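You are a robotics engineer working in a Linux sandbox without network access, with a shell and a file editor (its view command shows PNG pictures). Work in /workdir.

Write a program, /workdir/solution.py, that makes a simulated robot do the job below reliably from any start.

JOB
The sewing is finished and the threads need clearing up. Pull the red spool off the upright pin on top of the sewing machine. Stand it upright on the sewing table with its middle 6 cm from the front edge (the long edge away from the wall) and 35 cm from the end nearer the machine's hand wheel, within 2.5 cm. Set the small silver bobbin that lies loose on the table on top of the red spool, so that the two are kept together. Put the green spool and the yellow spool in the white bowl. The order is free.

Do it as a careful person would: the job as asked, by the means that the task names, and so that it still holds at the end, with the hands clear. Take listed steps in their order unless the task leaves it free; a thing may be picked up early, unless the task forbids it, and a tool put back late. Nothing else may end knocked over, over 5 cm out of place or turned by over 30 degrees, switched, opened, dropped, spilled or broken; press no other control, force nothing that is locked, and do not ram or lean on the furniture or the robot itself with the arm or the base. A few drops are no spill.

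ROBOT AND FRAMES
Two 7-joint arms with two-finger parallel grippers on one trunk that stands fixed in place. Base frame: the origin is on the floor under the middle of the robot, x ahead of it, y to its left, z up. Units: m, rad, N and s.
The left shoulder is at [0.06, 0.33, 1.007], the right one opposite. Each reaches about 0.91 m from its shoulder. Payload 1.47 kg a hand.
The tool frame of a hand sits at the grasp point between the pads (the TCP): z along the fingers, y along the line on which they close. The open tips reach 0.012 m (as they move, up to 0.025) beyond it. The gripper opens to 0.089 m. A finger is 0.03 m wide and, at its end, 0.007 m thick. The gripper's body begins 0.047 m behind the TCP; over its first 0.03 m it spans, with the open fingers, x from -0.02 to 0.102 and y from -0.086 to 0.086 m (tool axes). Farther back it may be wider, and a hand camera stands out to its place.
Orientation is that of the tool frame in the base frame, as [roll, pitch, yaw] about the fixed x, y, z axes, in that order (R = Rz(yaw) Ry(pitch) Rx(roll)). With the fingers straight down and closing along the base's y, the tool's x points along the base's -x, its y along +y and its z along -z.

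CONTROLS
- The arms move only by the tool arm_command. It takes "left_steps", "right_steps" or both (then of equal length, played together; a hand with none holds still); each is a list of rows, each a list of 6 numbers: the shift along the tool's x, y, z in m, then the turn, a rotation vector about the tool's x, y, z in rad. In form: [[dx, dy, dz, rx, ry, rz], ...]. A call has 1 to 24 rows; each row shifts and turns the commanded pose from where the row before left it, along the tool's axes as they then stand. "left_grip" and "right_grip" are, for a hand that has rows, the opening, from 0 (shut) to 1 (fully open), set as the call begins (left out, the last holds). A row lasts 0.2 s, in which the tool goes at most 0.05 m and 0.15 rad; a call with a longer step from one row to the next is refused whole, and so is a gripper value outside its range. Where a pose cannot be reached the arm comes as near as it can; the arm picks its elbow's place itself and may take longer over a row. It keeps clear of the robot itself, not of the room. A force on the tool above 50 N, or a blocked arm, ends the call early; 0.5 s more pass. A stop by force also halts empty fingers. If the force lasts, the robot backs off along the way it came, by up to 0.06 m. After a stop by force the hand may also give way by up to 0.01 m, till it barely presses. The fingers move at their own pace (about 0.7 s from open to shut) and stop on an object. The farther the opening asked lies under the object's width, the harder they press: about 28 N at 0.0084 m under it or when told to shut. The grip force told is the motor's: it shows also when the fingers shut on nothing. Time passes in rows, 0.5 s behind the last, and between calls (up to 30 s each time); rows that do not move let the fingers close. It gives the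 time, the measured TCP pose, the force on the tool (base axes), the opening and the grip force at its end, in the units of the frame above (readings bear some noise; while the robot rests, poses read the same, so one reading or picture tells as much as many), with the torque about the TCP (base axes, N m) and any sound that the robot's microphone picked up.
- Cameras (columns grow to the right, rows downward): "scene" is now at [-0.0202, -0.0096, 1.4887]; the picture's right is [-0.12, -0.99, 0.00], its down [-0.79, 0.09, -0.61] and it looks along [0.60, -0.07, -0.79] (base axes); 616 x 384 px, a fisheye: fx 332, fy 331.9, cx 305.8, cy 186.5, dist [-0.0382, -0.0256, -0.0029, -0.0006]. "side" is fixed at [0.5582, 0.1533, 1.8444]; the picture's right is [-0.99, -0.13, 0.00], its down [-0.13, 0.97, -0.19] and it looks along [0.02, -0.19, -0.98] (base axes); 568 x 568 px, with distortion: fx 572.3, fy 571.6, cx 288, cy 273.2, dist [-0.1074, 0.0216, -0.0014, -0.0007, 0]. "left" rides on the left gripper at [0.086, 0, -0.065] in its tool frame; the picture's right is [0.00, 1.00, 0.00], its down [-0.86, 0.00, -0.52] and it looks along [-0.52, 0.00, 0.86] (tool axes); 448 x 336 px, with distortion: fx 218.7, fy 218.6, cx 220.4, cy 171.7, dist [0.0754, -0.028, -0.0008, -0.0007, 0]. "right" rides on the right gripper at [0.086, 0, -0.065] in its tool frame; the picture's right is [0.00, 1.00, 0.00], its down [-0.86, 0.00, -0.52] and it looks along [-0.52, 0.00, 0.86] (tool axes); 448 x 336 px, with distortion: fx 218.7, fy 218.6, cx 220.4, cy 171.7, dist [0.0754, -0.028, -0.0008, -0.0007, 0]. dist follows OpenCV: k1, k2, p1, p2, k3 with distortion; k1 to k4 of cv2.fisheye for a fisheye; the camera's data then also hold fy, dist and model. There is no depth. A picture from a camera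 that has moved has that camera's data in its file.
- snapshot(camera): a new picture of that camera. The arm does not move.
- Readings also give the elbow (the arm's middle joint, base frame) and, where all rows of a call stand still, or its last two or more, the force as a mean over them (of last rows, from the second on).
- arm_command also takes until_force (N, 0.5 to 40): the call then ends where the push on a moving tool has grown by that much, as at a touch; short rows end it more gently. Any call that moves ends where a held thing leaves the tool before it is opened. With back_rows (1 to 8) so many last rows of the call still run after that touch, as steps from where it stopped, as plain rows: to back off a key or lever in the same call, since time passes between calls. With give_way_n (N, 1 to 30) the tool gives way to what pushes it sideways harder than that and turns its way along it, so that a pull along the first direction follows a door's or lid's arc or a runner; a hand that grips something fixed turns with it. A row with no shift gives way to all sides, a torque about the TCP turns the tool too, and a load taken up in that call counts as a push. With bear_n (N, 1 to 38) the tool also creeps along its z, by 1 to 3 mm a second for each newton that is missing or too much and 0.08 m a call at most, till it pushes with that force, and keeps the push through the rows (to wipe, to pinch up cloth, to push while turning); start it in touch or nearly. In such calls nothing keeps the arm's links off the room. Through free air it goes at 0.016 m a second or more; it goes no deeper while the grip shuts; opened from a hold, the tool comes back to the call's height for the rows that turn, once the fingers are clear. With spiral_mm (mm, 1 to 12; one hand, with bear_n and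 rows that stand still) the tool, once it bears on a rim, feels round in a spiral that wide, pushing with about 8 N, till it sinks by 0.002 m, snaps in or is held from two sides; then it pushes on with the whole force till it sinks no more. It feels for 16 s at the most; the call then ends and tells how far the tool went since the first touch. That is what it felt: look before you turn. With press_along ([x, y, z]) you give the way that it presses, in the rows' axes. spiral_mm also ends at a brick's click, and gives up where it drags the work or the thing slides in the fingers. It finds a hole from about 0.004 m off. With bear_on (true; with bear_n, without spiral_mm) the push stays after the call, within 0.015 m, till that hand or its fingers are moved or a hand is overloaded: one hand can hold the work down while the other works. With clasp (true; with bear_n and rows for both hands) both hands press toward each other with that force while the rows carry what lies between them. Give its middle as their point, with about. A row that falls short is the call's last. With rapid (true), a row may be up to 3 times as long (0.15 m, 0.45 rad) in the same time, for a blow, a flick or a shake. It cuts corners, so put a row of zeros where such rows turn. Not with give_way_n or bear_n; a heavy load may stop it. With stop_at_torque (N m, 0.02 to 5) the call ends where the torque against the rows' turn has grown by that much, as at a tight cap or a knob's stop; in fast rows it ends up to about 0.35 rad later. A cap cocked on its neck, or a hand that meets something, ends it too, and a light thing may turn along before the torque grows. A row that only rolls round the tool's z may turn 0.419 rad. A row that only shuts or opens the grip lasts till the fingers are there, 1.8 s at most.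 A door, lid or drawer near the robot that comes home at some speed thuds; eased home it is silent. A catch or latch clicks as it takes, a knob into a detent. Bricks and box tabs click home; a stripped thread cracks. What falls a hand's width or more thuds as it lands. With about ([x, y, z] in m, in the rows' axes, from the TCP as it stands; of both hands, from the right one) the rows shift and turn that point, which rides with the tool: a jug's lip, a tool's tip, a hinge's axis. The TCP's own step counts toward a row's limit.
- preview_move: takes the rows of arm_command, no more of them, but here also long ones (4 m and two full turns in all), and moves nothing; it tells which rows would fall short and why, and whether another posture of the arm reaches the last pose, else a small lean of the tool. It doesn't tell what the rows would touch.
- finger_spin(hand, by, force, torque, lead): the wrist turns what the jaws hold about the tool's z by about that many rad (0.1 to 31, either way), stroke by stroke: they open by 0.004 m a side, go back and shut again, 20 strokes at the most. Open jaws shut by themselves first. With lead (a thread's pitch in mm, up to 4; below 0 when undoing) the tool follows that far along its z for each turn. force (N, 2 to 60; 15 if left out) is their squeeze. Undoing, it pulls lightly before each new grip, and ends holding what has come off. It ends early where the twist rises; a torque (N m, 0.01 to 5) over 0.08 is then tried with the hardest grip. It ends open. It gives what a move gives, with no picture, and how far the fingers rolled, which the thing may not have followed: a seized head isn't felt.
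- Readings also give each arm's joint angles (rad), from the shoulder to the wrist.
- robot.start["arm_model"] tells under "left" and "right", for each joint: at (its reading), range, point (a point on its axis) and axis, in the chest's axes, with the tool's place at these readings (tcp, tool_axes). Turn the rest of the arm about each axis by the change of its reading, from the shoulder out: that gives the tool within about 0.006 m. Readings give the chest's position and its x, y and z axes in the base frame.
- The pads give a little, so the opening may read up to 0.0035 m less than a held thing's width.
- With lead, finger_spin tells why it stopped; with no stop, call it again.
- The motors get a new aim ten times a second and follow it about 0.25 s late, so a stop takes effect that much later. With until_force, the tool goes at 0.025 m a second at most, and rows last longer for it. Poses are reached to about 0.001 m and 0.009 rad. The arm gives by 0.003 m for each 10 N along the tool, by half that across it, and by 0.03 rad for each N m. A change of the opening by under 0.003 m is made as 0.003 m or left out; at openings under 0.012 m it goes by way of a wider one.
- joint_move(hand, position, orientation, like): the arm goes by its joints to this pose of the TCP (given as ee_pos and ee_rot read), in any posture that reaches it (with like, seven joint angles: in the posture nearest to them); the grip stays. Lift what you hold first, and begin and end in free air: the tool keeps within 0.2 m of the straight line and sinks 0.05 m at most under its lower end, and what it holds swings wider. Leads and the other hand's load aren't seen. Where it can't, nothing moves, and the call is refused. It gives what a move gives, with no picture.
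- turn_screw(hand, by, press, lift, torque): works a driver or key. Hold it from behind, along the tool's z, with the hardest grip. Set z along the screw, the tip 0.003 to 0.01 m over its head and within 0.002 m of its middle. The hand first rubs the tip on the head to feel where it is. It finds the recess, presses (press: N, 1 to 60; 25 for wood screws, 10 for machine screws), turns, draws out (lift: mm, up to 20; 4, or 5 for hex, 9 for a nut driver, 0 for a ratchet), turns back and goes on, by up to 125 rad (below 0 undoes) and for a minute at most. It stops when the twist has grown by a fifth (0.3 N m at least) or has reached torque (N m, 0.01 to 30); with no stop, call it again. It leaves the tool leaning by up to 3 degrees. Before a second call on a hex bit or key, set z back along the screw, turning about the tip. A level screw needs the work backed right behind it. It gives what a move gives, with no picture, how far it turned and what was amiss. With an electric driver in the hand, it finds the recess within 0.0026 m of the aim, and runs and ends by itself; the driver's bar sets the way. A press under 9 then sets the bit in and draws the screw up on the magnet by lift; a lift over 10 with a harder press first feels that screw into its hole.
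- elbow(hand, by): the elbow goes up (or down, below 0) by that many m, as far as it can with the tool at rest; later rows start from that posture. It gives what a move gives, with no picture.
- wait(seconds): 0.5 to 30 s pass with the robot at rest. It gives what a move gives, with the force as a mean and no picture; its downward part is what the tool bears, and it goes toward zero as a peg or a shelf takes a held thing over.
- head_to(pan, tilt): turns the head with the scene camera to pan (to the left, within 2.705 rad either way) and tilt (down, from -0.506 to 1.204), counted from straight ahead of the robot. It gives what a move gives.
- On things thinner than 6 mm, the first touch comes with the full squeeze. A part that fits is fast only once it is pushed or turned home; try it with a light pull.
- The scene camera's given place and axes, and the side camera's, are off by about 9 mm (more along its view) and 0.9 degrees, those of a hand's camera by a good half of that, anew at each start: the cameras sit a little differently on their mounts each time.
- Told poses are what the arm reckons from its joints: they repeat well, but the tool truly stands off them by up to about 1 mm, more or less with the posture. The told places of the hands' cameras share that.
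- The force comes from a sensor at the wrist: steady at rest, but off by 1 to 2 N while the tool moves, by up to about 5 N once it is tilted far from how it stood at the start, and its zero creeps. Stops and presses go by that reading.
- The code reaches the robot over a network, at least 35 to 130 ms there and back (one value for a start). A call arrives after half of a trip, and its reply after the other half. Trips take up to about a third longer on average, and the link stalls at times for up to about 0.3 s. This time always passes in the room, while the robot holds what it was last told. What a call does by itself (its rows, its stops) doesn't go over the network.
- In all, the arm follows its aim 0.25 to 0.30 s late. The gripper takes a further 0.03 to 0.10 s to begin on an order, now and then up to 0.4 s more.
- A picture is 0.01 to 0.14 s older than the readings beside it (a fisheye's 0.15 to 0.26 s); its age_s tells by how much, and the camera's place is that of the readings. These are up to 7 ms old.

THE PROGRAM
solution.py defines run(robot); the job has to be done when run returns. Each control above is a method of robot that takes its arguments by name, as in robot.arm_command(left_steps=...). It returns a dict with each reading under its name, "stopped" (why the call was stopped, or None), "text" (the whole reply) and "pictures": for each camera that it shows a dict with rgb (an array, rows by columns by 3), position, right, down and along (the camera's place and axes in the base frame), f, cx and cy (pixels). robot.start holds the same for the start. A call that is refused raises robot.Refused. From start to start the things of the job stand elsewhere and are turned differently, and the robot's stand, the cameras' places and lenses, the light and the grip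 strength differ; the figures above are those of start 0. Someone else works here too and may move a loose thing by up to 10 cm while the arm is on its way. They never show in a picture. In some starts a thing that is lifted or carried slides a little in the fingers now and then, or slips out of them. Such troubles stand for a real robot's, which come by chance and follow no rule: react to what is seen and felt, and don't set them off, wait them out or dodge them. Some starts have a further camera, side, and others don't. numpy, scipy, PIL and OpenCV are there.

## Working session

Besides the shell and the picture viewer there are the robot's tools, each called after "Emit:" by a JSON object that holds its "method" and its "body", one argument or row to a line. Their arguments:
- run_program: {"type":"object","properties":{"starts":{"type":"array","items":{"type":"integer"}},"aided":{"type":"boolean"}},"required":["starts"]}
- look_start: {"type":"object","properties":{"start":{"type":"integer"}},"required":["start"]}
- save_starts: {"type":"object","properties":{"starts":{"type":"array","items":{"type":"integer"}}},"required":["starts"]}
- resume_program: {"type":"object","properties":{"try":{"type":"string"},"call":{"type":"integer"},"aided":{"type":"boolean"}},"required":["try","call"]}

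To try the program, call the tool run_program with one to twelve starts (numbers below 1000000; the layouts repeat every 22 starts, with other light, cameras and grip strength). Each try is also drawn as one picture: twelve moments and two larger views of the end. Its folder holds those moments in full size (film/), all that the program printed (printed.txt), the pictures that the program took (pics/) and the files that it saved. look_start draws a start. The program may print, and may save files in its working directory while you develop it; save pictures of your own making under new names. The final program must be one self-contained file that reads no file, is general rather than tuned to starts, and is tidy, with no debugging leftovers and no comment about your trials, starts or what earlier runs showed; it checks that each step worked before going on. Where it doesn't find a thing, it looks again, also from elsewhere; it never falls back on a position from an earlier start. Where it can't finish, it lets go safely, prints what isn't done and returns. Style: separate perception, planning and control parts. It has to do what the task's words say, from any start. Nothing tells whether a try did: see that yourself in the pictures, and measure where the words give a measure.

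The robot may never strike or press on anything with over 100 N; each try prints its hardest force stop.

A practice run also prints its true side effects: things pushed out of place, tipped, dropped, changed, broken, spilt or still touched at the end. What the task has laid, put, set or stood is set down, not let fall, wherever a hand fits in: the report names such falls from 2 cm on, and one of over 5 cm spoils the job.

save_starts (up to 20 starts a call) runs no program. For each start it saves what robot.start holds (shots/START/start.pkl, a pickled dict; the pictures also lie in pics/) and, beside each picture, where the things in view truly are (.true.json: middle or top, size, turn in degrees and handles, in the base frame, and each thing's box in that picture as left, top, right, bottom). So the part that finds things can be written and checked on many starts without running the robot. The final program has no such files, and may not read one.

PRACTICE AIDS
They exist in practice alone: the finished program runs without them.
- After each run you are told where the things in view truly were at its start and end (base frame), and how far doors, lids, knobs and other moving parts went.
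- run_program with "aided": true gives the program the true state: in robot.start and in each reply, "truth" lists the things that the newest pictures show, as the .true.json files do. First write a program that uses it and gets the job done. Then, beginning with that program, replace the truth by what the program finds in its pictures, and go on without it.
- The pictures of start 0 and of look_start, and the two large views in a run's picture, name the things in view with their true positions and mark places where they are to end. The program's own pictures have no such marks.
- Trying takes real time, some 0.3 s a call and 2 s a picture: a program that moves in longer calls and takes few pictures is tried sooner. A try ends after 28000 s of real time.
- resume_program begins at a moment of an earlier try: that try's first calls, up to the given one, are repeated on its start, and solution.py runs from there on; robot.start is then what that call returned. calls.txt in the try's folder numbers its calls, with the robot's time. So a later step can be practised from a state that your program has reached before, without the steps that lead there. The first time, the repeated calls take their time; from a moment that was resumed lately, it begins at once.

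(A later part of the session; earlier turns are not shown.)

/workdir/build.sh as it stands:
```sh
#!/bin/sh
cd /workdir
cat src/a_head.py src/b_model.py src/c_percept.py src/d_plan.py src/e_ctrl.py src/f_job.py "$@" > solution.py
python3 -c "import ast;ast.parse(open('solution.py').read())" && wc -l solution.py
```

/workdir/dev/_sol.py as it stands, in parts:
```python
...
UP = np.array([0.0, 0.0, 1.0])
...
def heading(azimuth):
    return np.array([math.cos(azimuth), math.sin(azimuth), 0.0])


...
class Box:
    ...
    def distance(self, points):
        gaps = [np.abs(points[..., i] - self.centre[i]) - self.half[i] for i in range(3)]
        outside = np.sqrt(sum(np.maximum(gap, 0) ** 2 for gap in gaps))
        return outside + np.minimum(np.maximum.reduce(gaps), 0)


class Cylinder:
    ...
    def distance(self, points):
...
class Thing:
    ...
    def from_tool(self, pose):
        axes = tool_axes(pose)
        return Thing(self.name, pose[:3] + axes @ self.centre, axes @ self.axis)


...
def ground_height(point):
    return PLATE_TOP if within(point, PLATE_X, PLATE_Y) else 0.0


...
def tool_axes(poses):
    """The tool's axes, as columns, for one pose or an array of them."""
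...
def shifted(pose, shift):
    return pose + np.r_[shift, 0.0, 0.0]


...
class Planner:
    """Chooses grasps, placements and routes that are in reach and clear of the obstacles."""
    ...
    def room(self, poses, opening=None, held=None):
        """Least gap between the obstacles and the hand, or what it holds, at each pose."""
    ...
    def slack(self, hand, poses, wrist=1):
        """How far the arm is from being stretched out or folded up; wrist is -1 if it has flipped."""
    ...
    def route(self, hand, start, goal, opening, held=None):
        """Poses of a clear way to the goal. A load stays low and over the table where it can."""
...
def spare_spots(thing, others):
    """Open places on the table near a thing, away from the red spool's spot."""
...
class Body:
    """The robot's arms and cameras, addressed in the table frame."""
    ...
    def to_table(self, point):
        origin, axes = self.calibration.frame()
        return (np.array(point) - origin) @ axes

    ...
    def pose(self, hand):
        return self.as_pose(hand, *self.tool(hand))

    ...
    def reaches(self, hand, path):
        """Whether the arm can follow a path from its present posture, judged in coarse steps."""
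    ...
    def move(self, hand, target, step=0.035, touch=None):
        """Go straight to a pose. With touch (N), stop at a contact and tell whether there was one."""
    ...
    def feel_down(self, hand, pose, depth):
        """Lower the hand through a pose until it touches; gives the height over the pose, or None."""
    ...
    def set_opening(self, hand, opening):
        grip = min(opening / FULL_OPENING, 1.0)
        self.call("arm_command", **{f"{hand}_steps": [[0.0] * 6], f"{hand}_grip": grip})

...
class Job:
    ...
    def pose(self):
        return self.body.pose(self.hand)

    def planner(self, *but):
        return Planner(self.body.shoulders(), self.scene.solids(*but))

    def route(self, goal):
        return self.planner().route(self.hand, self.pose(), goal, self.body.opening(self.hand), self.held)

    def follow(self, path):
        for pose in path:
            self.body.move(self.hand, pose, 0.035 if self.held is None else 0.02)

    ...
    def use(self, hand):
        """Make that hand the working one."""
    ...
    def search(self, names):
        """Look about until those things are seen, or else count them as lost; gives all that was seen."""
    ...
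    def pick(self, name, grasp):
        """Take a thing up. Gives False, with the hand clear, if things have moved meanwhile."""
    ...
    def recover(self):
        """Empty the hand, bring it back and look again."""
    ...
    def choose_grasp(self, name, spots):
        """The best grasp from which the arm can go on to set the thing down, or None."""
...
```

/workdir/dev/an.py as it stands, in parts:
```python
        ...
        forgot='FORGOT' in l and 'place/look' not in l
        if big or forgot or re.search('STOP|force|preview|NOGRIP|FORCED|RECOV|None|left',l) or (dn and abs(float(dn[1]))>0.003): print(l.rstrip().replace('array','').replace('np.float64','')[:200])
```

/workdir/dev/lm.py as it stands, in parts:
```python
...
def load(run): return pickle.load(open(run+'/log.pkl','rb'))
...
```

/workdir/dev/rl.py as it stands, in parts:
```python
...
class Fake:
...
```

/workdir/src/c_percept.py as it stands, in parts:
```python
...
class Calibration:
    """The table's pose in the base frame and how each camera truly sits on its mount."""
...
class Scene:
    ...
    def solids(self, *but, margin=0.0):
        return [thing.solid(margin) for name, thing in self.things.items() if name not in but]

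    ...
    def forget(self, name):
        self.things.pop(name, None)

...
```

Emit:
{"method": "resume_program", "body": {
  "try": "021_start2214",
  "call": 169,
  "aided": true
}}

```text
start 2214: the program ran to its end; ended at 272 s after 70 calls; force stops 0; side effects: none; picture: runs/025_start2214/film.png
truly, at the start (base frame, m): thread spool middle [0.815, 0.06, 0.991], turned 0.0 degrees; sewing table middle [0.815, 0.17, 0.378], turned -90.0 degrees; bobbin middle [0.772, -0.286, 0.766], turned -47.0 degrees; thread spool middle [0.617, -0.082, 0.783], turned -23.0 degrees; batter bowl middle [0.672, 0.143, 0.794], turned 83.0 degrees; thread spool middle [0.7, -0.233, 0.783], turned 73.0 degrees
truly, at the end (base frame, m): thread spool middle [0.634, 0.04, 0.783], turned 21.0 degrees; sewing table middle [0.815, 0.17, 0.378], turned -90.0 degrees; bobbin middle [0.635, 0.042, 0.813], turned 3.0 degrees; thread spool middle [0.686, 0.153, 0.802], turned 7.0 degrees; batter bowl middle [0.672, 0.143, 0.794], turned 83.0 degrees; thread spool middle [0.658, 0.132, 0.802], turned 102.0 degrees
truly, parts that move: sewing machine wheel turns from 0 (shut) to 360 (open) degrees: 0 at the start, 0 to 0 on the way, 0 at the end; upper right sewing drawer slides from 0 (shut) to 281 (open) mm: 0 at the start, 0 to 0 on the way, 0 at the end; lower right sewing drawer slides from 0 (shut) to 281 (open) mm: 0 at the start, 0 to 0 on the way, 0 at the end; presser foot lever slides from 0 (shut) to 20 (open) mm: 0 at the start, 0 to 0 on the way, 0 at the end; bottom right notions cabinet drawer slides from 0 (shut) to 125 (open) mm: 0 at the start, 0 to 0 on the way, 0 at the end; third right notions cabinet drawer slides from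 0 (shut) to 125 (open) mm: 0 at the start, 0 to 0 on the way, 0 at the end; bottom third notions cabinet drawer slides from 0 (shut) to 125 (open) mm: 0 at the start, 0 to 0 on the way, 0 at the end; second right notions cabinet drawer slides from 0 (shut) to 125 (open) mm: 0 at the start, 0 to 0 on the way, 0 at the end
Done.
```

```bash
cd /workdir && cut -c1-190 runs/025_start2214/trace.txt | sed 's/array//g; s/np.float64//g' | head -70
```

```text
 198.7 scene prepare/find_table bow[-0.134  0.077  0.   ](-5,-15) gre[-0.121  0.091  0.042](-3,-18) yel[-0.156  0.065  0.042](4,-13) red[-0.173 -0.028  0.024](-3,-12) cpu 0.2
 198.7 scene prepare/find_table bow[-0.14   0.084  0.   ](-7,-11) gre[-0.128  0.097  0.042](-5,-13) yel[-0.162  0.073  0.042](1,-10) red[-0.181 -0.021  0.024](-6,-8) cpu 0.2
 217.3 right use/survey yel[-0.158  0.077  0.042] red cpu 0.8
 217.3 right use/survey bob[-0.195 -0.126  0.006] cpu 0.2
 217.3 right use/survey yel red bob cpu 0.2
 217.3 right use/survey bow[-0.144  0.082  0.   ] yel red cpu 0.4
 225.3 GRASP bobbin ('right', ([-0.204, -0.131,  0.026]), ([25., 64.]), (0.68)) cpu 0.7
 230.6 right pick/close_in/check_on/look red(-1,-1) bob(-2,-1) cpu 0.3
 234.9 right pick/check_on/look red(-1,-1) bob(-1,-1) cpu 0.2
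 237.4 PLACE [-0.188 -0.028  0.074] [48. 64.] 0.07 held [-0.014 -0.     0.019] cpu 0.0
 239.2 right place/look bow(-2,-4) gre(0,-2) yel(0,-1) bobbin:FORGOT cpu 0.2
 239.2 PLACE [-0.187 -0.027  0.074] [48. 64.] 0.07 held [-0.014 -0.     0.018] cpu 0.0
 241.3 right place/check_on/look bow(-1,-4) gre(0,-2) yel(0,-2) cpu 0.3
 244.7 DOWN 0.0027
 247.4 right place/release/check_on/look bow(-2,-4) gre(-1,-3) yel(-1,-3) bob[-0.182 -0.018  0.053](0,-1) cpu 0.4
 253.3 scene overview bow(-2,-4) yel(-1,-3) red(-1,-1) cpu 0.2
 257.0 right inspect/search/look bow(-2,-4) yel(-1,-3) red(1,-1) bob(2,0) cpu 0.4
 260.9 scene inspect/overview bow(-2,-4) yel(-1,-3) red(1,-1) cpu 0.2
 265.6 right inspect/search/look bow(-4,-2) gre(-2,0) yel(-3,-2) cpu 0.2
 272.0 END table [0.816 0.061 0.761 0.001]
```

```bash
cd /workdir && cat > dev/rim.py <<'EOF'

_work = Job.work
def _rim_first(self):
    rng = np.random.default_rng(int(np.asarray(self.body.robot.start['pictures']['scene']['rgb']).sum()))
    say = self.body.robot.say
    try:
        self.use('right'); self.search({'bobbin'})
        thing = self.scene.things['bobbin']
        grasp = self.choose_grasp('bobbin', spare_spots(thing, self.scene.solids('bobbin')))
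        if grasp is not None and self.pick('bobbin', grasp):
            tilt = grasp.pose[4] - math.pi / 2
            h = self.held.from_tool(np.array([0, 0, 0, 0, tilt]))
            for _ in range(300):
                foot = np.array([rng.uniform(-0.2, -0.05), rng.uniform(-0.33, -0.07), 0]); az = rng.uniform(-1.2, 1.5)
                end = np.array([*(foot - h.centre[0] * heading(az) - h.bottom * UP), az, tilt]); up = shifted(end, 0.04 * UP)
                pl = self.planner()
                if ground_height(foot) or min(s.distance(foot + .02 * UP) for s in pl.solids) < 0.04 or pl.room(shifted(end, .004 * UP), 0.04) < 0.012 or pl.slack('right', up) < 0.03: continue
                path = self.route(up)
                if path is None or not self.body.reaches('right', path + [end]): continue
                self.follow(path); self.body.feel_down('right', end, 0.01)
                self.body.set_opening('right', 0.04); self.held = None
                self.body.move('right', shifted(self.pose(), 0.05 * UP), 0.01); self.scene.forget('bobbin')
                say('FORCED RIM', foot, az); break
        self.recover()
    except Trouble as t:
        say('FORCED prelude failed', t); self.recover()
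    _work(self)
Job.work = _rim_first
EOF
./build.sh dev/wrap.py dev/rim.py
```

```text
1966 solution.py
```

Emit:
{"method": "run_program", "body": {
  "starts": [1100,1103,1106,1109,1112,1115],
  "aided": true
}}

```text
start 1100: the program ran to its end; ended at 247 s after 226 calls; force stops 0; side effects: none; picture: runs/026_start1100/film.png
truly, at the start (base frame, m): thread spool middle [0.765, 0.06, 0.991], turned 0.0 degrees; sewing table middle [0.765, 0.17, 0.378], turned -90.0 degrees; bobbin middle [0.7, -0.093, 0.766], turned -95.0 degrees; thread spool middle [0.611, -0.269, 0.783], turned -127.0 degrees; batter bowl middle [0.582, 0.222, 0.794], turned -10.0 degrees; thread spool middle [0.54, -0.154, 0.783], turned -163.0 degrees
truly, at the end (base frame, m): thread spool middle [0.585, 0.041, 0.783], turned 6.0 degrees; sewing table middle [0.765, 0.17, 0.378], turned -90.0 degrees; bobbin middle [0.585, 0.041, 0.813], turned -114.0 degrees; thread spool middle [0.57, 0.21, 0.804], turned -96.0 degrees; batter bowl middle [0.582, 0.222, 0.794], turned -10.0 degrees; thread spool middle [0.593, 0.235, 0.804], turned -139.0 degrees; cloth patch middle [0.668, 0.528, 0.761], its own corners [[0.587, 0.609, 0.761], [0.588, 0.451, 0.761], [0.745, 0.449, 0.763], [0.744, 0.607, 0.761]], 100% lying open; top do key middle [0.684, 0.715, 0.915], slid to -0.0 (shut 0.0, open 0.007)
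truly, parts that move: top do key slides from 0 (shut) to 7 (open) mm: -0 at the start, -0 to -0 on the way, -0 at the end; sewing machine wheel turns from 0 (shut) to 360 (open) degrees: 0 at the start, 0 to 0 on the way, 0 at the end; upper right sewing drawer slides from 0 (shut) to 281 (open) mm: 0 at the start, 0 to 0 on the way, 0 at the end; bottom right notions cabinet drawer slides from 0 (shut) to 125 (open) mm: 0 at the start, 0 to 0 on the way, 0 at the end; third right notions cabinet drawer slides from 0 (shut) to 125 (open) mm: 0 at the start, 0 to 0 on the way, 0 at the end; bottom third notions cabinet drawer slides from 0 (shut) to 125 (open) mm: 0 at the start, 0 to 0 on the way, 0 at the end; second right notions cabinet drawer slides from 0 (shut) to 125 (open) mm: 0 at the start, 0 to 0 on the way, 0 at the end; lower right sewing drawer slides from 0 (shut) to 281 (open) mm: 0 at the start, 0 to 0 on the way, 0 at the end
Done.

start 1103: the program ran to its end; ended at 270 s after 258 calls; force stops 0; side effects: none; picture: runs/026_start1103/film.png
truly, at the start (base frame, m): thread spool middle [0.765, 0.06, 0.991], turned 0.0 degrees; sewing table middle [0.765, 0.17, 0.378], turned -90.0 degrees; bobbin middle [0.662, 0.062, 0.766], turned 78.0 degrees; thread spool middle [0.706, -0.221, 0.783], turned 37.0 degrees; batter bowl middle [0.607, 0.248, 0.794], turned 88.0 degrees; thread spool middle [0.692, -0.127, 0.783], turned -23.0 degrees
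truly, at the end (base frame, m): thread spool middle [0.586, 0.041, 0.783], turned 6.0 degrees; sewing table middle [0.765, 0.17, 0.378], turned -90.0 degrees; bobbin middle [0.587, 0.039, 0.813], turned 90.0 degrees; thread spool middle [0.616, 0.266, 0.806], turned 72.0 degrees; batter bowl middle [0.608, 0.248, 0.794], turned 88.0 degrees; thread spool middle [0.614, 0.241, 0.793], turned 82.0 degrees; cloth patch middle [0.668, 0.528, 0.761], its own corners [[0.587, 0.609, 0.761], [0.588, 0.451, 0.761], [0.745, 0.449, 0.763], [0.744, 0.607, 0.761]], 100% lying open
truly, parts that move: top do key slides from 0 (shut) to 7 (open) mm: -0 at the start, -0 to -0 on the way, -0 at the end; high si key slides from 0 (shut) to 7 (open) mm: -0 at the start, -0 to -0 on the way, -0 at the end; sewing machine wheel turns from 0 (shut) to 360 (open) degrees: 0 at the start, 0 to 0 on the way, 0 at the end; upper right sewing drawer slides from 0 (shut) to 281 (open) mm: 0 at the start, 0 to 0 on the way, 0 at the end; bottom right notions cabinet drawer slides from 0 (shut) to 125 (open) mm: 0 at the start, 0 to 0 on the way, 0 at the end; third right notions cabinet drawer slides from 0 (shut) to 125 (open) mm: 0 at the start, 0 to 0 on the way, 0 at the end; bottom third notions cabinet drawer slides from 0 (shut) to 125 (open) mm: 0 at the start, 0 to 0 on the way, 0 at the end; lower right sewing drawer slides from 0 (shut) to 281 (open) mm: 0 at the start, 0 to 0 on the way, 0 at the end
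Starting over: the load slipped out of the right hand.
Done.

start 1106: the program ran to its end; ended at 223 s after 226 calls; force stops 0; side effects: none; picture: runs/026_start1106/film.png
truly, at the start (base frame, m): thread spool middle [0.815, 0.01, 0.991], turned 0.0 degrees; sewing table middle [0.815, 0.12, 0.378], turned -90.0 degrees; bobbin middle [0.749, -0.338, 0.766], turned -133.0 degrees; thread spool middle [0.667, -0.098, 0.783], turned -141.0 degrees; batter bowl middle [0.65, 0.156, 0.794], turned -123.0 degrees; thread spool middle [0.783, -0.203, 0.783], turned 77.0 degrees
truly, at the end (base frame, m): thread spool middle [0.635, -0.009, 0.783], turned 5.0 degrees; sewing table middle [0.815, 0.12, 0.378], turned -90.0 degrees; bobbin middle [0.636, -0.01, 0.813], turned -111.0 degrees; thread spool middle [0.663, 0.165, 0.804], turned -124.0 degrees; batter bowl middle [0.65, 0.154, 0.794], turned -123.0 degrees; thread spool middle [0.641, 0.133, 0.806], turned 151.0 degrees; top do key middle [0.734, 0.665, 0.915], slid to -0.0 (shut 0.0, open 0.007); cloth patch middle [0.718, 0.478, 0.761], its own corners [[0.637, 0.559, 0.761], [0.638, 0.401, 0.761], [0.795, 0.399, 0.763], [0.794, 0.557, 0.761]], 100% lying open; high si key middle [0.734, 0.69, 0.915], slid to -0.0 (shut 0.0, open 0.007)
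truly, parts that move: top do key slides from 0 (shut) to 7 (open) mm: -0 at the start, -0 to -0 on the way, -0 at the end; high si key slides from 0 (shut) to 7 (open) mm: -0 at the start, -0 to -0 on the way, -0 at the end; sewing machine wheel turns from 0 (shut) to 360 (open) degrees: 0 at the start, 0 to 0 on the way, 0 at the end; upper right sewing drawer slides from 0 (shut) to 281 (open) mm: 0 at the start, 0 to 0 on the way, 0 at the end; bottom right notions cabinet drawer slides from 0 (shut) to 125 (open) mm: 0 at the start, 0 to 0 on the way, 0 at the end; third right notions cabinet drawer slides from 0 (shut) to 125 (open) mm: 0 at the start, 0 to 0 on the way, 0 at the end; bottom third notions cabinet drawer slides from 0 (shut) to 125 (open) mm: 0 at the start, 0 to 0 on the way, 0 at the end; second right notions cabinet drawer slides from 0 (shut) to 125 (open) mm: 0 at the start, 0 to 0 on the way, 0 at the end
Done.

start 1109: the program ran to its end; ended at 281 s after 239 calls; force stops 0; side effects: none; picture: runs/026_start1109/film.png
truly, at the start (base frame, m): thread spool middle [0.765, 0.11, 0.991], turned 0.0 degrees; sewing table middle [0.765, 0.22, 0.378], turned -90.0 degrees; bobbin middle [0.626, -0.069, 0.766], turned 60.0 degrees; thread spool middle [0.555, -0.201, 0.783], turned -95.0 degrees; batter bowl middle [0.615, 0.239, 0.794], turned 78.0 degrees; thread spool middle [0.716, -0.124, 0.783], turned 28.0 degrees
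truly, at the end (base frame, m): thread spool middle [0.585, 0.09, 0.783], turned 7.0 degrees; sewing table middle [0.765, 0.22, 0.378], turned -90.0 degrees; bobbin middle [0.584, 0.089, 0.813], turned 75.0 degrees; thread spool middle [0.631, 0.233, 0.802], turned -68.0 degrees; batter bowl middle [0.615, 0.239, 0.794], turned 78.0 degrees; thread spool middle [0.597, 0.247, 0.805], turned 29.0 degrees; needle bar middle [0.765, 0.32, 0.826], slid to 0.0 (shut 0.0, open 0.021); cloth patch middle [0.668, 0.578, 0.761], its own corners [[0.587, 0.659, 0.761], [0.588, 0.501, 0.761], [0.745, 0.499, 0.763], [0.744, 0.657, 0.761]], 100% lying open; presser foot lever middle [0.782, 0.328, 0.822], slid to 0.0 (shut 0.0, open 0.02)
truly, parts that move: presser foot lever slides from 0 (shut) to 20 (open) mm: 0 at the start, 0 to 0 on the way, 0 at the end; sewing machine wheel turns from 0 (shut) to 360 (open) degrees: 0 at the start, 0 to 0 on the way, 0 at the end; upper right sewing drawer slides from 0 (shut) to 281 (open) mm: 0 at the start, 0 to 0 on the way, 0 at the end; bottom right notions cabinet drawer slides from 0 (shut) to 125 (open) mm: 0 at the start, 0 to 0 on the way, 0 at the end; third right notions cabinet drawer slides from 0 (shut) to 125 (open) mm: 0 at the start, 0 to 0 on the way, 0 at the end; bottom third notions cabinet drawer slides from 0 (shut) to 125 (open) mm: 0 at the start, 0 to 0 on the way, 0 at the end; second right notions cabinet drawer slides from 0 (shut) to 125 (open) mm: 0 at the start, 0 to 0 on the way, 0 at the end; lower right sewing drawer slides from 0 (shut) to 281 (open) mm: 0 at the start, 0 to 0 on the way, 0 at the end
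Done.

start 1112: the program ran to its end; ended at 230 s after 210 calls; force stops 0; side effects: none; picture: runs/026_start1112/film.png
truly, at the start (base frame, m): thread spool middle [0.815, 0.01, 0.991], turned 0.0 degrees; sewing table middle [0.815, 0.12, 0.378], turned -90.0 degrees; bobbin middle [0.591, -0.171, 0.766], turned -97.0 degrees; thread spool middle [0.651, -0.164, 0.783], turned 124.0 degrees; batter bowl middle [0.637, 0.154, 0.794], turned -6.0 degrees; thread spool middle [0.648, -0.225, 0.783], turned -45.0 degrees
truly, at the end (base frame, m): thread spool middle [0.636, -0.01, 0.783], turned 2.0 degrees; sewing table middle [0.815, 0.12, 0.378], turned -90.0 degrees; bobbin middle [0.637, -0.011, 0.813], turned -70.0 degrees; thread spool middle [0.625, 0.14, 0.802], turned 148.0 degrees; batter bowl middle [0.637, 0.154, 0.794], turned -6.0 degrees; thread spool middle [0.652, 0.163, 0.802], turned -65.0 degrees; top do key middle [0.734, 0.665, 0.915], slid to -0.0 (shut 0.0, open 0.007); cloth patch middle [0.718, 0.478, 0.761], its own corners [[0.637, 0.559, 0.761], [0.638, 0.401, 0.761], [0.795, 0.399, 0.763], [0.794, 0.557, 0.761]], 100% lying open; high si key middle [0.734, 0.69, 0.915], slid to -0.0 (shut 0.0, open 0.007)
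truly, parts that move: top do key slides from 0 (shut) to 7 (open) mm: -0 at the start, -0 to -0 on the way, -0 at the end; high si key slides from 0 (shut) to 7 (open) mm: -0 at the start, -0 to -0 on the way, -0 at the end; sewing machine wheel turns from 0 (shut) to 360 (open) degrees: 0 at the start, 0 to 0 on the way, 0 at the end; upper right sewing drawer slides from 0 (shut) to 281 (open) mm: 0 at the start, 0 to 0 on the way, 0 at the end; bottom right notions cabinet drawer slides from 0 (shut) to 125 (open) mm: 0 at the start, 0 to 0 on the way, 0 at the end; third right notions cabinet drawer slides from 0 (shut) to 125 (open) mm: 0 at the start, 0 to 0 on the way, 0 at the end; bottom third notions cabinet drawer slides from 0 (shut) to 125 (open) mm: 0 at the start, 0 to 0 on the way, 0 at the end; lower right sewing drawer slides from 0 (shut) to 281 (open) mm: 0 at the start, 0 to 0 on the way, 0 at the end
Done.

start 1115: the program ran to its end; ended at 243 s after 220 calls; force stops 0; side effects: none; picture: runs/026_start1115/film.png
truly, at the start (base frame, m): thread spool middle [0.765, 0.06, 0.991], turned 0.0 degrees; sewing table middle [0.765, 0.17, 0.378], turned -90.0 degrees; bobbin middle [0.658, -0.192, 0.766], turned 19.0 degrees; thread spool middle [0.59, -0.206, 0.783], turned -109.0 degrees; batter bowl middle [0.594, 0.151, 0.794], turned -17.0 degrees; thread spool middle [0.566, -0.297, 0.783], turned 79.0 degrees
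truly, at the end (base frame, m): thread spool middle [0.586, 0.04, 0.783], turned 36.0 degrees; sewing table middle [0.765, 0.17, 0.378], turned -90.0 degrees; bobbin middle [0.587, 0.04, 0.813], turned 58.0 degrees; thread spool middle [0.583, 0.139, 0.802], turned -76.0 degrees; batter bowl middle [0.594, 0.151, 0.794], turned -17.0 degrees; thread spool middle [0.608, 0.161, 0.803], turned 106.0 degrees; cloth patch middle [0.668, 0.528, 0.761], its own corners [[0.587, 0.609, 0.761], [0.588, 0.451, 0.761], [0.745, 0.449, 0.763], [0.744, 0.607, 0.761]], 100% lying open; top do key middle [0.684, 0.715, 0.915], slid to -0.0 (shut 0.0, open 0.007); high si key middle [0.684, 0.74, 0.915], slid to -0.0 (shut 0.0, open 0.007)
truly, parts that move: top do key slides from 0 (shut) to 7 (open) mm: -0 at the start, -0 to -0 on the way, -0 at the end; high si key slides from 0 (shut) to 7 (open) mm: -0 at the start, -0 to -0 on the way, -0 at the end; sewing machine wheel turns from 0 (shut) to 360 (open) degrees: 0 at the start, 0 to 0 on the way, 0 at the end; upper right sewing drawer slides from 0 (shut) to 281 (open) mm: 0 at the start, 0 to 0 on the way, 0 at the end; bottom right notions cabinet drawer slides from 0 (shut) to 125 (open) mm: 0 at the start, 0 to 0 on the way, 0 at the end; third right notions cabinet drawer slides from 0 (shut) to 125 (open) mm: 0 at the start, 0 to 0 on the way, 0 at the end; bottom third notions cabinet drawer slides from 0 (shut) to 125 (open) mm: 0 at the start, 0 to 0 on the way, 0 at the end; second right notions cabinet drawer slides from 0 (shut) to 125 (open) mm: 0 at the start, 0 to 0 on the way, 0 at the end
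While recovering: the load slipped out of the right hand.
Done.
```

```bash
cd /workdir && cp dev/final_a.py solution.py; for d in runs/026*; do echo == $d; sed -n '/FORCED/,$p' $d/trace.txt | sed 's/array//g; s/np.float64//g' | grep -E "FORCED|GRASP bob|bob\[|FORGOT|STOP|NOGRIP|force|search" | cut -c1-170; done
```

```text
== runs/026_start1100
== runs/026_start1103
== runs/026_start1106
== runs/026_start1109
== runs/026_start1112
== runs/026_start1115
```

```bash
cd /workdir && cat > dev/t8.py <<'EOF'
from rl import *
held=Thing('bobbin',np.array([-0.014,0,0.019]),tool_axes(np.array([0,0,0,0,np.radians(64)])).T@UP)
tilt=np.radians(-26); h=held.from_tool(np.array([0,0,0,0,tilt])); print(h,h.bottom)
pl=Planner({'right':np.array([-0.72,-0.39,0.25]),'left':np.array([-0.72,0.27,0.25])},[])
for up in (0.004,0.009,0.012):
  for az in(-1,0,1):
    end=np.array([-0.15,-0.25,-h.bottom+up,az,tilt]); print(up,az,pl.room(end,0.04).round(4),pl.slack('right',shifted(end,.04*UP)).round(3))
EOF
cd dev && python3 t8.py
```

```text
Thing(name='bobbin', centre=array([-0.021,  0.   , -0.011]), axis=array([1., 0., 0.])) -0.02143989082463709
0.004 -1 -0.0164 0.078
0.004 0 -0.0164 0.019
0.004 1 -0.0489 0.037
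0.009 -1 0.0186 0.078
0.009 0 -0.0081 0.018
0.009 1 -0.0489 0.036
0.012 -1 0.0312 0.078
0.012 0 -0.0072 0.018
0.012 1 -0.0489 0.036
```

```bash
cd /workdir && python3 - <<'EOF'
s=open('dev/rim.py').read()
s=s.replace("az = rng.uniform(-1.2, 1.5)","az = rng.uniform(-1.6, 1.6)")
s=s.replace("up = shifted(end, 0.04 * UP)","up = shifted(end, 0.025 * UP)")
s=s.replace("pl.room(shifted(end, .004 * UP), 0.04) < 0.012","pl.room(shifted(end, .009 * UP), 0.04) < 0.012")
s=s.replace("self.body.feel_down('right', end, 0.01)","self.body.move('right', shifted(end, 0.0075 * UP), 0.003, touch=3)")
s=s.replace("range(300)","range(1500)")
s=s.replace("                say('FORCED RIM', foot, az); break\n","                say('FORCED RIM', foot, az); break\n            else: say('FORCED nothing')\n")
open('dev/rim.py','w').write(s)
EOF
./build.sh dev/wrap.py dev/rim.py
```

```text
1967 solution.py
```

Emit:
{"method": "run_program", "body": {
  "starts": [1101,1104,1107],
  "aided": true
}}

```text
start 1101: the program ran to its end; ended at 276 s after 260 calls; force stops 0; side effects: none; picture: runs/027_start1101/film.png
truly, at the start (base frame, m): thread spool middle [0.765, 0.01, 0.991], turned 0.0 degrees; sewing table middle [0.765, 0.12, 0.378], turned -90.0 degrees; bobbin middle [0.576, -0.149, 0.766], turned -169.0 degrees; thread spool middle [0.646, -0.176, 0.783], turned -118.0 degrees; batter bowl middle [0.584, 0.24, 0.794], turned 96.0 degrees; thread spool middle [0.769, -0.303, 0.783], turned -22.0 degrees
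truly, at the end (base frame, m): thread spool middle [0.586, -0.01, 0.783], turned 4.0 degrees; sewing table middle [0.765, 0.12, 0.378], turned -90.0 degrees; bobbin middle [0.585, -0.012, 0.813], turned -157.0 degrees; thread spool middle [0.597, 0.252, 0.802], turned -91.0 degrees; batter bowl middle [0.584, 0.24, 0.794], turned 96.0 degrees; thread spool middle [0.574, 0.227, 0.802], turned 13.0 degrees; top do key middle [0.684, 0.665, 0.915], slid to -0.0 (shut 0.0, open 0.007); cloth patch middle [0.668, 0.478, 0.761], its own corners [[0.587, 0.559, 0.761], [0.588, 0.401, 0.761], [0.745, 0.399, 0.763], [0.744, 0.557, 0.761]], 100% lying open; high si key middle [0.684, 0.69, 0.915], slid to -0.0 (shut 0.0, open 0.007)
truly, parts that move: top do key slides from 0 (shut) to 7 (open) mm: -0 at the start, -0 to -0 on the way, -0 at the end; high si key slides from 0 (shut) to 7 (open) mm: -0 at the start, -0 to -0 on the way, -0 at the end; high la key slides from 0 (shut) to 7 (open) mm: -0 at the start, -0 to -0 on the way, -0 at the end; high sol key slides from 0 (shut) to 7 (open) mm: -0 at the start, -0 to -0 on the way, -0 at the end; sewing machine wheel turns from 0 (shut) to 360 (open) degrees: 0 at the start, 0 to 0 on the way, 0 at the end; upper right sewing drawer slides from 0 (shut) to 281 (open) mm: 0 at the start, 0 to 0 on the way, 0 at the end; bottom right notions cabinet drawer slides from 0 (shut) to 125 (open) mm: 0 at the start, 0 to 0 on the way, 0 at the end; third right notions cabinet drawer slides from 0 (shut) to 125 (open) mm: 0 at the start, 0 to 0 on the way, 0 at the end
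Starting over: there is no clear place in reach for the green spool.
Done.

start 1104: the program ran to its end; ended at 307 s after 278 calls; force stops 0; side effects: none; picture: runs/027_start1104/film.png
truly, at the start (base frame, m): thread spool middle [0.765, 0.06, 0.991], turned 0.0 degrees; sewing table middle [0.765, 0.17, 0.378], turned -90.0 degrees; bobbin middle [0.645, -0.168, 0.766], turned -167.0 degrees; thread spool middle [0.583, -0.219, 0.783], turned -166.0 degrees; batter bowl middle [0.612, 0.233, 0.794], turned -178.0 degrees; thread spool middle [0.672, -0.108, 0.783], turned 130.0 degrees
truly, at the end (base frame, m): thread spool middle [0.586, 0.039, 0.783], turned 7.0 degrees; sewing table middle [0.765, 0.17, 0.378], turned -90.0 degrees; bobbin middle [0.586, 0.04, 0.813], turned -151.0 degrees; thread spool middle [0.63, 0.231, 0.802], turned -142.0 degrees; batter bowl middle [0.612, 0.233, 0.794], turned -178.0 degrees; thread spool middle [0.594, 0.237, 0.805], turned -53.0 degrees; cloth patch middle [0.668, 0.528, 0.761], its own corners [[0.587, 0.609, 0.761], [0.588, 0.451, 0.761], [0.745, 0.449, 0.763], [0.744, 0.607, 0.761]], 100% lying open; needle bar middle [0.765, 0.27, 0.826], slid to 0.0 (shut 0.0, open 0.021)
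truly, parts that move: top do key slides from 0 (shut) to 7 (open) mm: -0 at the start, -0 to -0 on the way, -0 at the end; high si key slides from 0 (shut) to 7 (open) mm: -0 at the start, -0 to -0 on the way, -0 at the end; sewing machine wheel turns from 0 (shut) to 360 (open) degrees: 0 at the start, 0 to 0 on the way, 0 at the end; upper right sewing drawer slides from 0 (shut) to 281 (open) mm: 0 at the start, 0 to 0 on the way, 0 at the end; bottom right notions cabinet drawer slides from 0 (shut) to 125 (open) mm: 0 at the start, 0 to 0 on the way, 0 at the end; third right notions cabinet drawer slides from 0 (shut) to 125 (open) mm: 0 at the start, 0 to 0 on the way, 0 at the end; bottom third notions cabinet drawer slides from 0 (shut) to 125 (open) mm: 0 at the start, 0 to 0 on the way, 0 at the end; lower right sewing drawer slides from 0 (shut) to 281 (open) mm: 0 at the start, 0 to 0 on the way, 0 at the end
While recovering: the load slipped out of the right hand.
Starting over: the left hand fell short of its pose.
Done.

start 1107: the program ran to its end; ended at 225 s after 207 calls; force stops 0; side effects: none; picture: runs/027_start1107/film.png
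truly, at the start (base frame, m): thread spool middle [0.765, 0.06, 0.991], turned 0.0 degrees; sewing table middle [0.765, 0.17, 0.378], turned -90.0 degrees; bobbin middle [0.587, 0.091, 0.766], turned 85.0 degrees; thread spool middle [0.654, -0.131, 0.783], turned -148.0 degrees; batter bowl middle [0.61, 0.2, 0.794], turned 0.0 degrees; thread spool middle [0.688, -0.279, 0.783], turned 117.0 degrees
truly, at the end (base frame, m): thread spool middle [0.585, 0.041, 0.783], turned 7.0 degrees; sewing table middle [0.765, 0.17, 0.378], turned -90.0 degrees; bobbin middle [0.584, 0.04, 0.813], turned 82.0 degrees; thread spool middle [0.621, 0.211, 0.802], turned -122.0 degrees; batter bowl middle [0.61, 0.2, 0.794], turned 0.0 degrees; thread spool middle [0.598, 0.187, 0.802], turned 145.0 degrees; cloth patch middle [0.668, 0.528, 0.761], its own corners [[0.587, 0.609, 0.761], [0.588, 0.451, 0.761], [0.745, 0.449, 0.763], [0.744, 0.607, 0.761]], 100% lying open
truly, parts that move: top do key slides from 0 (shut) to 7 (open) mm: -0 at the start, -0 to -0 on the way, -0 at the end; high si key slides from 0 (shut) to 7 (open) mm: -0 at the start, -0 to -0 on the way, -0 at the end; sewing machine wheel turns from 0 (shut) to 360 (open) degrees: 0 at the start, 0 to 0 on the way, 0 at the end; upper right sewing drawer slides from 0 (shut) to 281 (open) mm: 0 at the start, 0 to 0 on the way, 0 at the end; bottom right notions cabinet drawer slides from 0 (shut) to 125 (open) mm: 0 at the start, 0 to 0 on the way, 0 at the end; third right notions cabinet drawer slides from 0 (shut) to 125 (open) mm: 0 at the start, 0 to 0 on the way, 0 at the end; bottom third notions cabinet drawer slides from 0 (shut) to 125 (open) mm: 0 at the start, 0 to 0 on the way, 0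 at the end; lower right sewing drawer slides from 0 (shut) to 281 (open) mm: 0 at the start, 0 to 0 on the way, 0 at the end
Done.
```

```bash
cd /workdir && cp dev/final_a.py solution.py; for d in runs/027*; do echo == $d; sed -n '/FORCED/,$p' $d/trace.txt | sed 's/array//g; s/np.float64//g' | grep -E "FORCED|GRASP bob|bob\[|FORGOT|STOP|NOGRIP|force|search" | cut -c1-170; done
```

```text
== runs/027_start1101
  47.8 FORCED nothing
  51.4 right _rim_first/recover/set_aside/place/look gre(-1,1) bobbin:FORGOT cpu 0.1
  60.9 right _rim_first/recover/set_aside/place/release/check_on/look gre(-1,1) bob[-0.174 -0.132  0.006](-1,2) cpu 0.1
  92.4 right _rim_first/place/look bow(-1,1) green:FORGOT cpu 0.1
 141.1 right _rim_first/place/look bow(-2,0) green:FORGOT cpu 0.2
 183.7 right _rim_first/place/look bow(-2,0) gre(-1,0) yellow:FORGOT cpu 0.2
 226.3 right _rim_first/place/look red:FORGOT cpu 0.3
 239.8 GRASP bobbin ('right', ([-0.18 , -0.135,  0.031]), ([21., 40.]), (0.48)) cpu 0.7
 253.6 right _rim_first/place/look red(-1,2) bobbin:FORGOT cpu 0.1
 261.8 right _rim_first/place/release/check_on/look bob[-0.179 -0.023  0.053](-1,1) cpu 0.2
 269.6 right _rim_first/inspect/search/look bow(-2,1) yel(-1,1) red[-0.183 -0.022  0.024](3,2) bob(1,2) cpu 0.3
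== runs/027_start1104
  48.1 FORCED nothing
  52.6 right _rim_first/recover/set_aside/place/look gre(-3,0) yel(-2,-1) bobbin:FORGOT cpu 0.2
  57.2    STOP _rim_first/recover/set_aside/place stopped in row 9 (right hand): the held thing left the tool; the commanded pose is now the measured one
  61.2 right _rim_first/recover/look yel(-3,-1) bob[-0.169 -0.179  0.006](-3,0) cpu 0.5
 121.0 left _rim_first/place/look bow(0,-1) green:FORGOT cpu 0.1
 165.8    force _rim_first/place/go/follow [4.4, 5.2, 11.1]
 169.7    STOP _rim_first/recover/set_aside/place/go/follow stopped in row 6 (left hand): the arm was blocked; the commanded pose is now the measured one
 169.7    force _rim_first/recover/set_aside/place/go/follow [7.8, -13.4, 6.0]
 208.1 left _rim_first/place/look yellow:FORGOT cpu 0.2
 254.7 right _rim_first/place/look bow(0,-1) red:FORGOT bob(-2,0) cpu 0.2
 268.4 GRASP bobbin ('right', ([-0.175, -0.181,  0.031]), ([21., 40.]), (0.48)) cpu 0.7
 283.1 right _rim_first/place/look gre(0,-1) yel(-6,0) red(-1,-1) bobbin:FORGOT cpu 0.3
 291.9 right _rim_first/place/release/check_on/look bow(0,-1) gre(0,-1) yel[-0.176  0.175  0.033][0.359 0.933 0.   ](4,1) bob[-0.178 -0.021  0.053](-2,0) cpu 0.3
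 300.7 right _rim_first/inspect/search/look bow(0,-1) gre(0,-1) yel(4,1) red(1,0) bob(1,1) cpu 0.3
== runs/027_start1107
  47.8 FORCED nothing
  52.2 right _rim_first/recover/set_aside/place/look gre(-1,1) bobbin:FORGOT cpu 0.1
  62.6 right _rim_first/recover/set_aside/place/release/check_on/look gre(-1,1) bob[-0.133 -0.092  0.006](0,2) cpu 0.2
  88.0 right _rim_first/place/look bow(3,2) green:FORGOT cpu 0.2
 129.5 right _rim_first/place/look bow(0,1) gre(0,0) yellow:FORGOT bob(1,1) cpu 0.2
 174.4 right _rim_first/place/look bow(0,1) yel(0,1) red:FORGOT bob(1,1) cpu 0.3
 187.6 GRASP bobbin ('right', ([-0.139, -0.094,  0.031]), ([27., 40.]), (0.48)) cpu 0.8
 202.1 right _rim_first/place/look yel(0,1) red(0,1) bobbin:FORGOT cpu 0.3
 211.2 right _rim_first/place/release/check_on/look bow(0,1) gre(0,0) yel(0,1) bob[-0.18  -0.021  0.053](0,1) cpu 0.4
 219.3 right _rim_first/inspect/search/look bow(0,1) yel(0,1) red[-0.184 -0.022  0.024](5,3) bob(3,2) cpu 0.3
```

```bash
cd /workdir && sed 's/array//g; s/np.float64//g; s/_rim_first\///' runs/027_start1104/trace.txt | sed -n '18,75p' | cut -c1-200; cat > dev/t9.py <<'EOF'
from rl import *
L=pickle.load(open('/workdir/runs/027_start1104/log.pkl','rb'))
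cal=Calibration(); cs=L[-1][3]['state']; cal.table,cal.mounts=cs['table'],cs['mounts']
b=Body(Fake(L[0][3]),cal)
for n,tag,k,o in L:
    if n in('arm_command','joint_move') and 140<o.get('time',0)<200:
        b.readings=o; p=b.pose('left')
        print(o['time'],n[:3],tag[11:][-28:],p[:3],np.degrees(p[3:]).round(),np.round(o['left_joint angles'],2),'elb',b.to_table(o['left_elbow']),o['left_contact_force'])
EOF
cd dev; python3 t9.py
```

```text
  67.0 RECOVERED
  89.3 left choose_grasp/use/survey bow yel cpu 0.2
  89.3 left choose_grasp/use/survey bow cpu 0.1
  89.3 left choose_grasp/use/survey yel bob cpu 0.2
  89.3 left choose_grasp/use/survey bow yel cpu 0.2
  95.3 GRASP green ('left', ([-0.188, -0.275,  0.047]), ([-36.,  48.]), (1.12)) cpu 6.3
 101.9 left pick/close_in/check_on/look gre(-1,-1) yel(-1,-2) bob(-2,0) cpu 0.2
 107.5 left pick/check_on/look gre(0,-1) cpu 0.2
 110.3 PLACE [-0.144  0.171  0.066] [-10.  48.] 0.63 held [-0.013  0.     0.021] cpu 0.3
 110.3   route [([-0.231, -0.245,  0.064]), ([-0.2  , -0.07 ,  0.064]), ([-0.2  ,  0.   ,  0.064]), ([-0.2  ,  0.07 ,  0.153]), ([-0.183,  0.178,  0.153])] cpu 0.6
 121.0 left place/look bow(0,-1) green:FORGOT cpu 0.1
 121.0 PLACE [-0.144  0.171  0.066] [-10.  48.] 0.63 held [-0.013  0.     0.021] cpu 0.4
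 124.4 left place/check_on/look  cpu 0.1
 132.1 DOWN 0.0025
 135.0 left place/release/check_on/look gre[-0.136  0.171  0.042](-1,-1) cpu 0.2
 138.8 scene overview bow(0,-1) gre(-1,-1) yel(-1,-2) red(-3,-2) cpu 0.2
 138.8 GRASP yellow ('left', ([-0.099, -0.164,  0.047]), ([-36.,  40.]), (1.98)) cpu 4.1
 144.3   route [([-0.16, -0.07,  0.15]), ([-0.123, -0.147,  0.1  ])] cpu 0.1
 149.5 left pick/close_in/check_on/look yel(0,-1) cpu 0.1
 154.0 left pick/check_on/look yel(0,-1) cpu 0.2
 156.4 PLACE [-0.176  0.177  0.065] [-10.  40.] 1.94 held [-0.011  0.     0.02 ] cpu 0.1
 156.4   route [([-0.12 , -0.21 ,  0.066]), ([-0.16 ,  0.   ,  0.066]), ([-0.2  ,  0.07 ,  0.152]), ([-0.216,  0.184,  0.152])] cpu 0.2
 165.8    force place/go/follow [4.4, 5.2, 11.1]
 165.8 PLACE [-0.139 -0.088  0.046] [-32.  40.] 0.86 held [-0.011  0.     0.02 ] cpu 0.1
 165.8   route [([-0.2  ,  0.07 ,  0.161]), ([-0.2  ,  0.   ,  0.079]), ([-0.173, -0.066,  0.079])] cpu 0.2
 169.7    STOP recover/set_aside/place/go/follow stopped in row 6 (left hand): the arm was blocked; the commanded pose is now the measured one
 169.7    force recover/set_aside/place/go/follow [7.8, -13.4, 6.0]
 179.8 DOWN 0.075
 182.7 left recover/set_aside/release/check_on/look bow(0,-1) yel[-0.125  0.078  0.014][ 0.599 -0.8    0.   ](-2,1) cpu 0.2
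 185.7 scene recover/overview bow(0,-1) gre(-1,-1) yel[-0.127  0.08   0.014][ 0.707 -0.707  0.   ](0,-1) red(-3,-2) cpu 0.2
 185.7 RECOVERED
 185.7 GRASP yellow ('left', ([-0.126,  0.077,  0.027]), ([-62.,   0.]), (5.02)) cpu 1.6
 188.8   route [([-0.126,  0.077,  0.117]), ([-0.126,  0.077,  0.087])] cpu 0.1
 193.1 left pick/close_in/check_on/look gre(-1,-1) yel(0,-2) cpu 0.3
 198.8 left pick/check_on/look yel(1,-3) cpu 0.1
 201.4 PLACE [-0.178  0.177  0.082] [-10.  60.] 7.7 held [-0.004  0.     0.013] cpu 0.2
 201.4   route [([-0.2  ,  0.   ,  0.094]), ([-0.2  ,  0.14 ,  0.154]), ([-0.217,  0.184,  0.143])] cpu 0.1
 208.1 left place/look yellow:FORGOT cpu 0.2
 208.1 PLACE [-0.178  0.177  0.082] [-10.  60.] 7.7 held [-0.004  0.     0.013] cpu 0.2
 210.5 left place/check_on/look  cpu 0.1
 218.9 DOWN -0.0131
 221.8 left place/release/check_on/look yel[-0.166  0.176  0.042](-6,0) cpu 0.2
 225.5 scene overview bow(0,-1) yel(-6,0) red(-3,-2) cpu 0.2
 230.9 GRASP red ('right', ([-0.008, -0.004,  0.251]), ([29., 64.]), (1.69)) cpu 0.4
 237.4 right pick/close_in/check_on/look red(-1,0) cpu 0.2
 243.6 right pick/check_on/look red(-1,0) cpu 0.1
 246.9 PLACE [-0.189 -0.026  0.044] [35. 64.] 0.0 held [-0.014 -0.     0.019] cpu 0.1
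 246.9   route [([-0.055, -0.031,  0.33 ]), ([-0.12 ,  0.   ,  0.077]), ([-0.222, -0.049,  0.077])] cpu 0.2
 254.7 right place/look bow(0,-1) red:FORGOT bob(-2,0) cpu 0.2
 254.7 PLACE [-0.189 -0.026  0.044] [35. 64.] 0.0 held [-0.014 -0.     0.019] cpu 0.1
 261.3 DOWN 0.0021
 264.2 right place/release/check_on/look bow(0,-1) gre(0,-1) yel(-6,0) red[-0.18  -0.021  0.024](-1,0) cpu 0.3
 268.4 scene overview bow(0,-1) yel(-6,0) red(-1,0) cpu 0.2
 268.4 GRASP bobbin ('right', ([-0.175, -0.181,  0.031]), ([21., 40.]), (0.48)) cpu 0.7
 273.6 right pick/close_in/check_on/look red(-1,0) bob(-2,0) cpu 0.1
 277.9 right pick/check_on/look bob(-2,0) cpu 0.1
 280.5 PLACE [-0.185 -0.025  0.077] [35. 40.] 0.0 held [-0.011 -0.     0.022] cpu 0.0
 283.1 right place/look gre(0,-1) yel(-6,0) red(-1,-1) bobbin:FORGOT cpu 0.3
144.3 arm pick [-0.105  0.359  0.26 ] [ 8. 15.] [-0.42  0.25  0.3   1.67 -0.09  0.97  0.05] elb [-0.589  0.305  0.518] [-0.5, 0.3, 0.7]
148.0 arm pick/go/follow [-0.158 -0.07   0.15 ] [-28.  36.] [ 0.18  0.38  0.35  2.   -0.65  0.2   0.6 ] elb [-0.557  0.225  0.5  ] [-2.2, 0.7, 2.8]
149.5 arm pick/go/follow [-0.123 -0.146  0.1  ] [-36.  40.] [ 0.35  0.68  0.23  1.72 -0.78  0.09  0.62] elb [-0.501  0.183  0.443] [-2.0, 0.9, 3.0]
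150.6 arm pick/close_in [-0.123 -0.148  0.101] [-36.  40.] [ 0.35  0.68  0.23  1.72 -0.78  0.08  0.62] elb [-0.5    0.183  0.443] [-1.8, 0.9, 2.8]
154.0 arm pick/close_in [-0.099 -0.166  0.046] [-36.  40.] [ 0.42  0.87  0.17  1.54 -0.78  0.06  0.62] elb [-0.475  0.159  0.396] [-1.5, 1.1, 2.7]
155.3 arm pick [-0.099 -0.166  0.047] [-36.  40.] [ 0.42  0.87  0.17  1.55 -0.78  0.06  0.62] elb [-0.475  0.159  0.396] [-1.8, 1.0, 2.4]
156.4 arm pick [-0.1   -0.165  0.066] [-36.  40.] [ 0.39  0.83  0.21  1.56 -0.76  0.09  0.59] elb [-0.479  0.165  0.407] [-2.1, 0.9, 2.7]
158.6 arm place/go/follow [-0.12  -0.21   0.066] [-33.  40.] [ 0.56  0.85  0.11  1.5  -0.75  0.14  0.74] elb [-0.493  0.132  0.402] [-2.1, 1.2, 2.3]
161.5 arm place/go/follow [-0.16   0.     0.066] [-24.  40.] [ 0.75  0.52 -0.47  2.14 -0.89 -0.29  0.95] elb [-0.554  0.162  0.477] [-2.2, 0.4, 2.5]
163.6 arm place/go/follow [-0.2    0.07   0.152] [-18.  40.] [ 0.5   0.09 -0.25  2.42 -0.8  -0.07  0.78] elb [-0.633  0.246  0.534] [-2.2, 0.4, 2.6]
165.8 arm place/go/follow [-0.209  0.189  0.161] [-9. 41.] [ 0.39 -0.05 -0.39  2.56 -0.89 -0.11  0.75] elb [-0.668  0.277  0.541] [4.4, 5.2, 11.1]
169.7 arm er/set_aside/place/go/follow [-0.134  0.121  0.246] [-14.  52.] [ 0.42  0.03 -0.26  2.34 -0.52 -0.15  0.48] elb [-0.644  0.26   0.537] [7.8, -13.4, 6.0]
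175.2 arm recover/set_aside [-0.142  0.14   0.143] [-11.  51.] [ 0.74  0.3  -0.62  2.43 -0.38 -0.46  0.47] elb [-0.591  0.208  0.513] [-2.5, 0.8, 3.1]
178.6 arm recover/set_aside [-0.134  0.121  0.123] [-14.  52.] [ 0.75  0.41 -0.6   2.39 -0.34 -0.55  0.45] elb [-0.571  0.186  0.497] [-2.8, 0.6, 4.8]
179.8 arm recover/set_aside [-0.134  0.12   0.122] [-14.  52.] [ 0.74  0.42 -0.6   2.39 -0.34 -0.56  0.45] elb [-0.57   0.185  0.496] [-3.1, 0.7, 4.7]
180.9 arm recover/set_aside/release [-0.134  0.121  0.123] [-14.  52.] [ 0.74  0.41 -0.6   2.39 -0.35 -0.54  0.44] elb [-0.571  0.187  0.498] [-3.1, 0.3, 3.7]
182.7 arm recover/set_aside/release [-0.135  0.121  0.172] [-14.  52.] [ 0.75  0.24 -0.6   2.39 -0.39 -0.4   0.43] elb [-0.603  0.215  0.52 ] [-2.9, 0.5, 3.3]
185.7 arm erview/park/come_back/follow [-0.106  0.36   0.26 ] [ 8. 15.] [-0.48  0.26  0.37  1.66 -0.11  0.98  0.06] elb [-0.588  0.31   0.517] [-1.0, 0.2, 0.8]
188.8 arm pick [-0.106  0.359  0.26 ] [ 8. 15.] [-0.48  0.26  0.37  1.66 -0.11  0.98  0.06] elb [-0.588  0.31   0.517] [-0.5, 0.2, 0.9]
192.2 arm pick/go/follow [-0.124  0.077  0.117] [-62.   0.] [-0.1   0.64  0.56  1.52 -0.36  1.09 -0.55] elb [-0.495  0.265  0.455] [0.3, 0.6, 0.4]
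193.1 arm pick/go/follow [-0.126  0.076  0.088] [-62.  -0.] [-0.09  0.67  0.54  1.55 -0.38  1.03 -0.54] elb [-0.488  0.265  0.449] [0.3, 0.5, 0.9]
194.3 arm pick/close_in [-0.127  0.079  0.086] [-62.  -0.] [-0.1   0.66  0.54  1.56 -0.38  1.03 -0.54] elb [-0.487  0.266  0.45 ] [0.3, 0.2, 0.2]
195.2 arm pick/close_in [-0.126  0.079  0.087] [-62.   0.] [-0.1   0.66  0.54  1.56 -0.38  1.02 -0.54] elb [-0.489  0.266  0.451] [0.2, 0.4, 0.5]
198.8 arm pick/close_in [-0.126  0.079  0.027] [-62.   0.] [-0.09  0.76  0.52  1.59 -0.45  0.91 -0.5 ] elb [-0.469  0.267  0.429] [-0.2, 0.4, 0.3]
```

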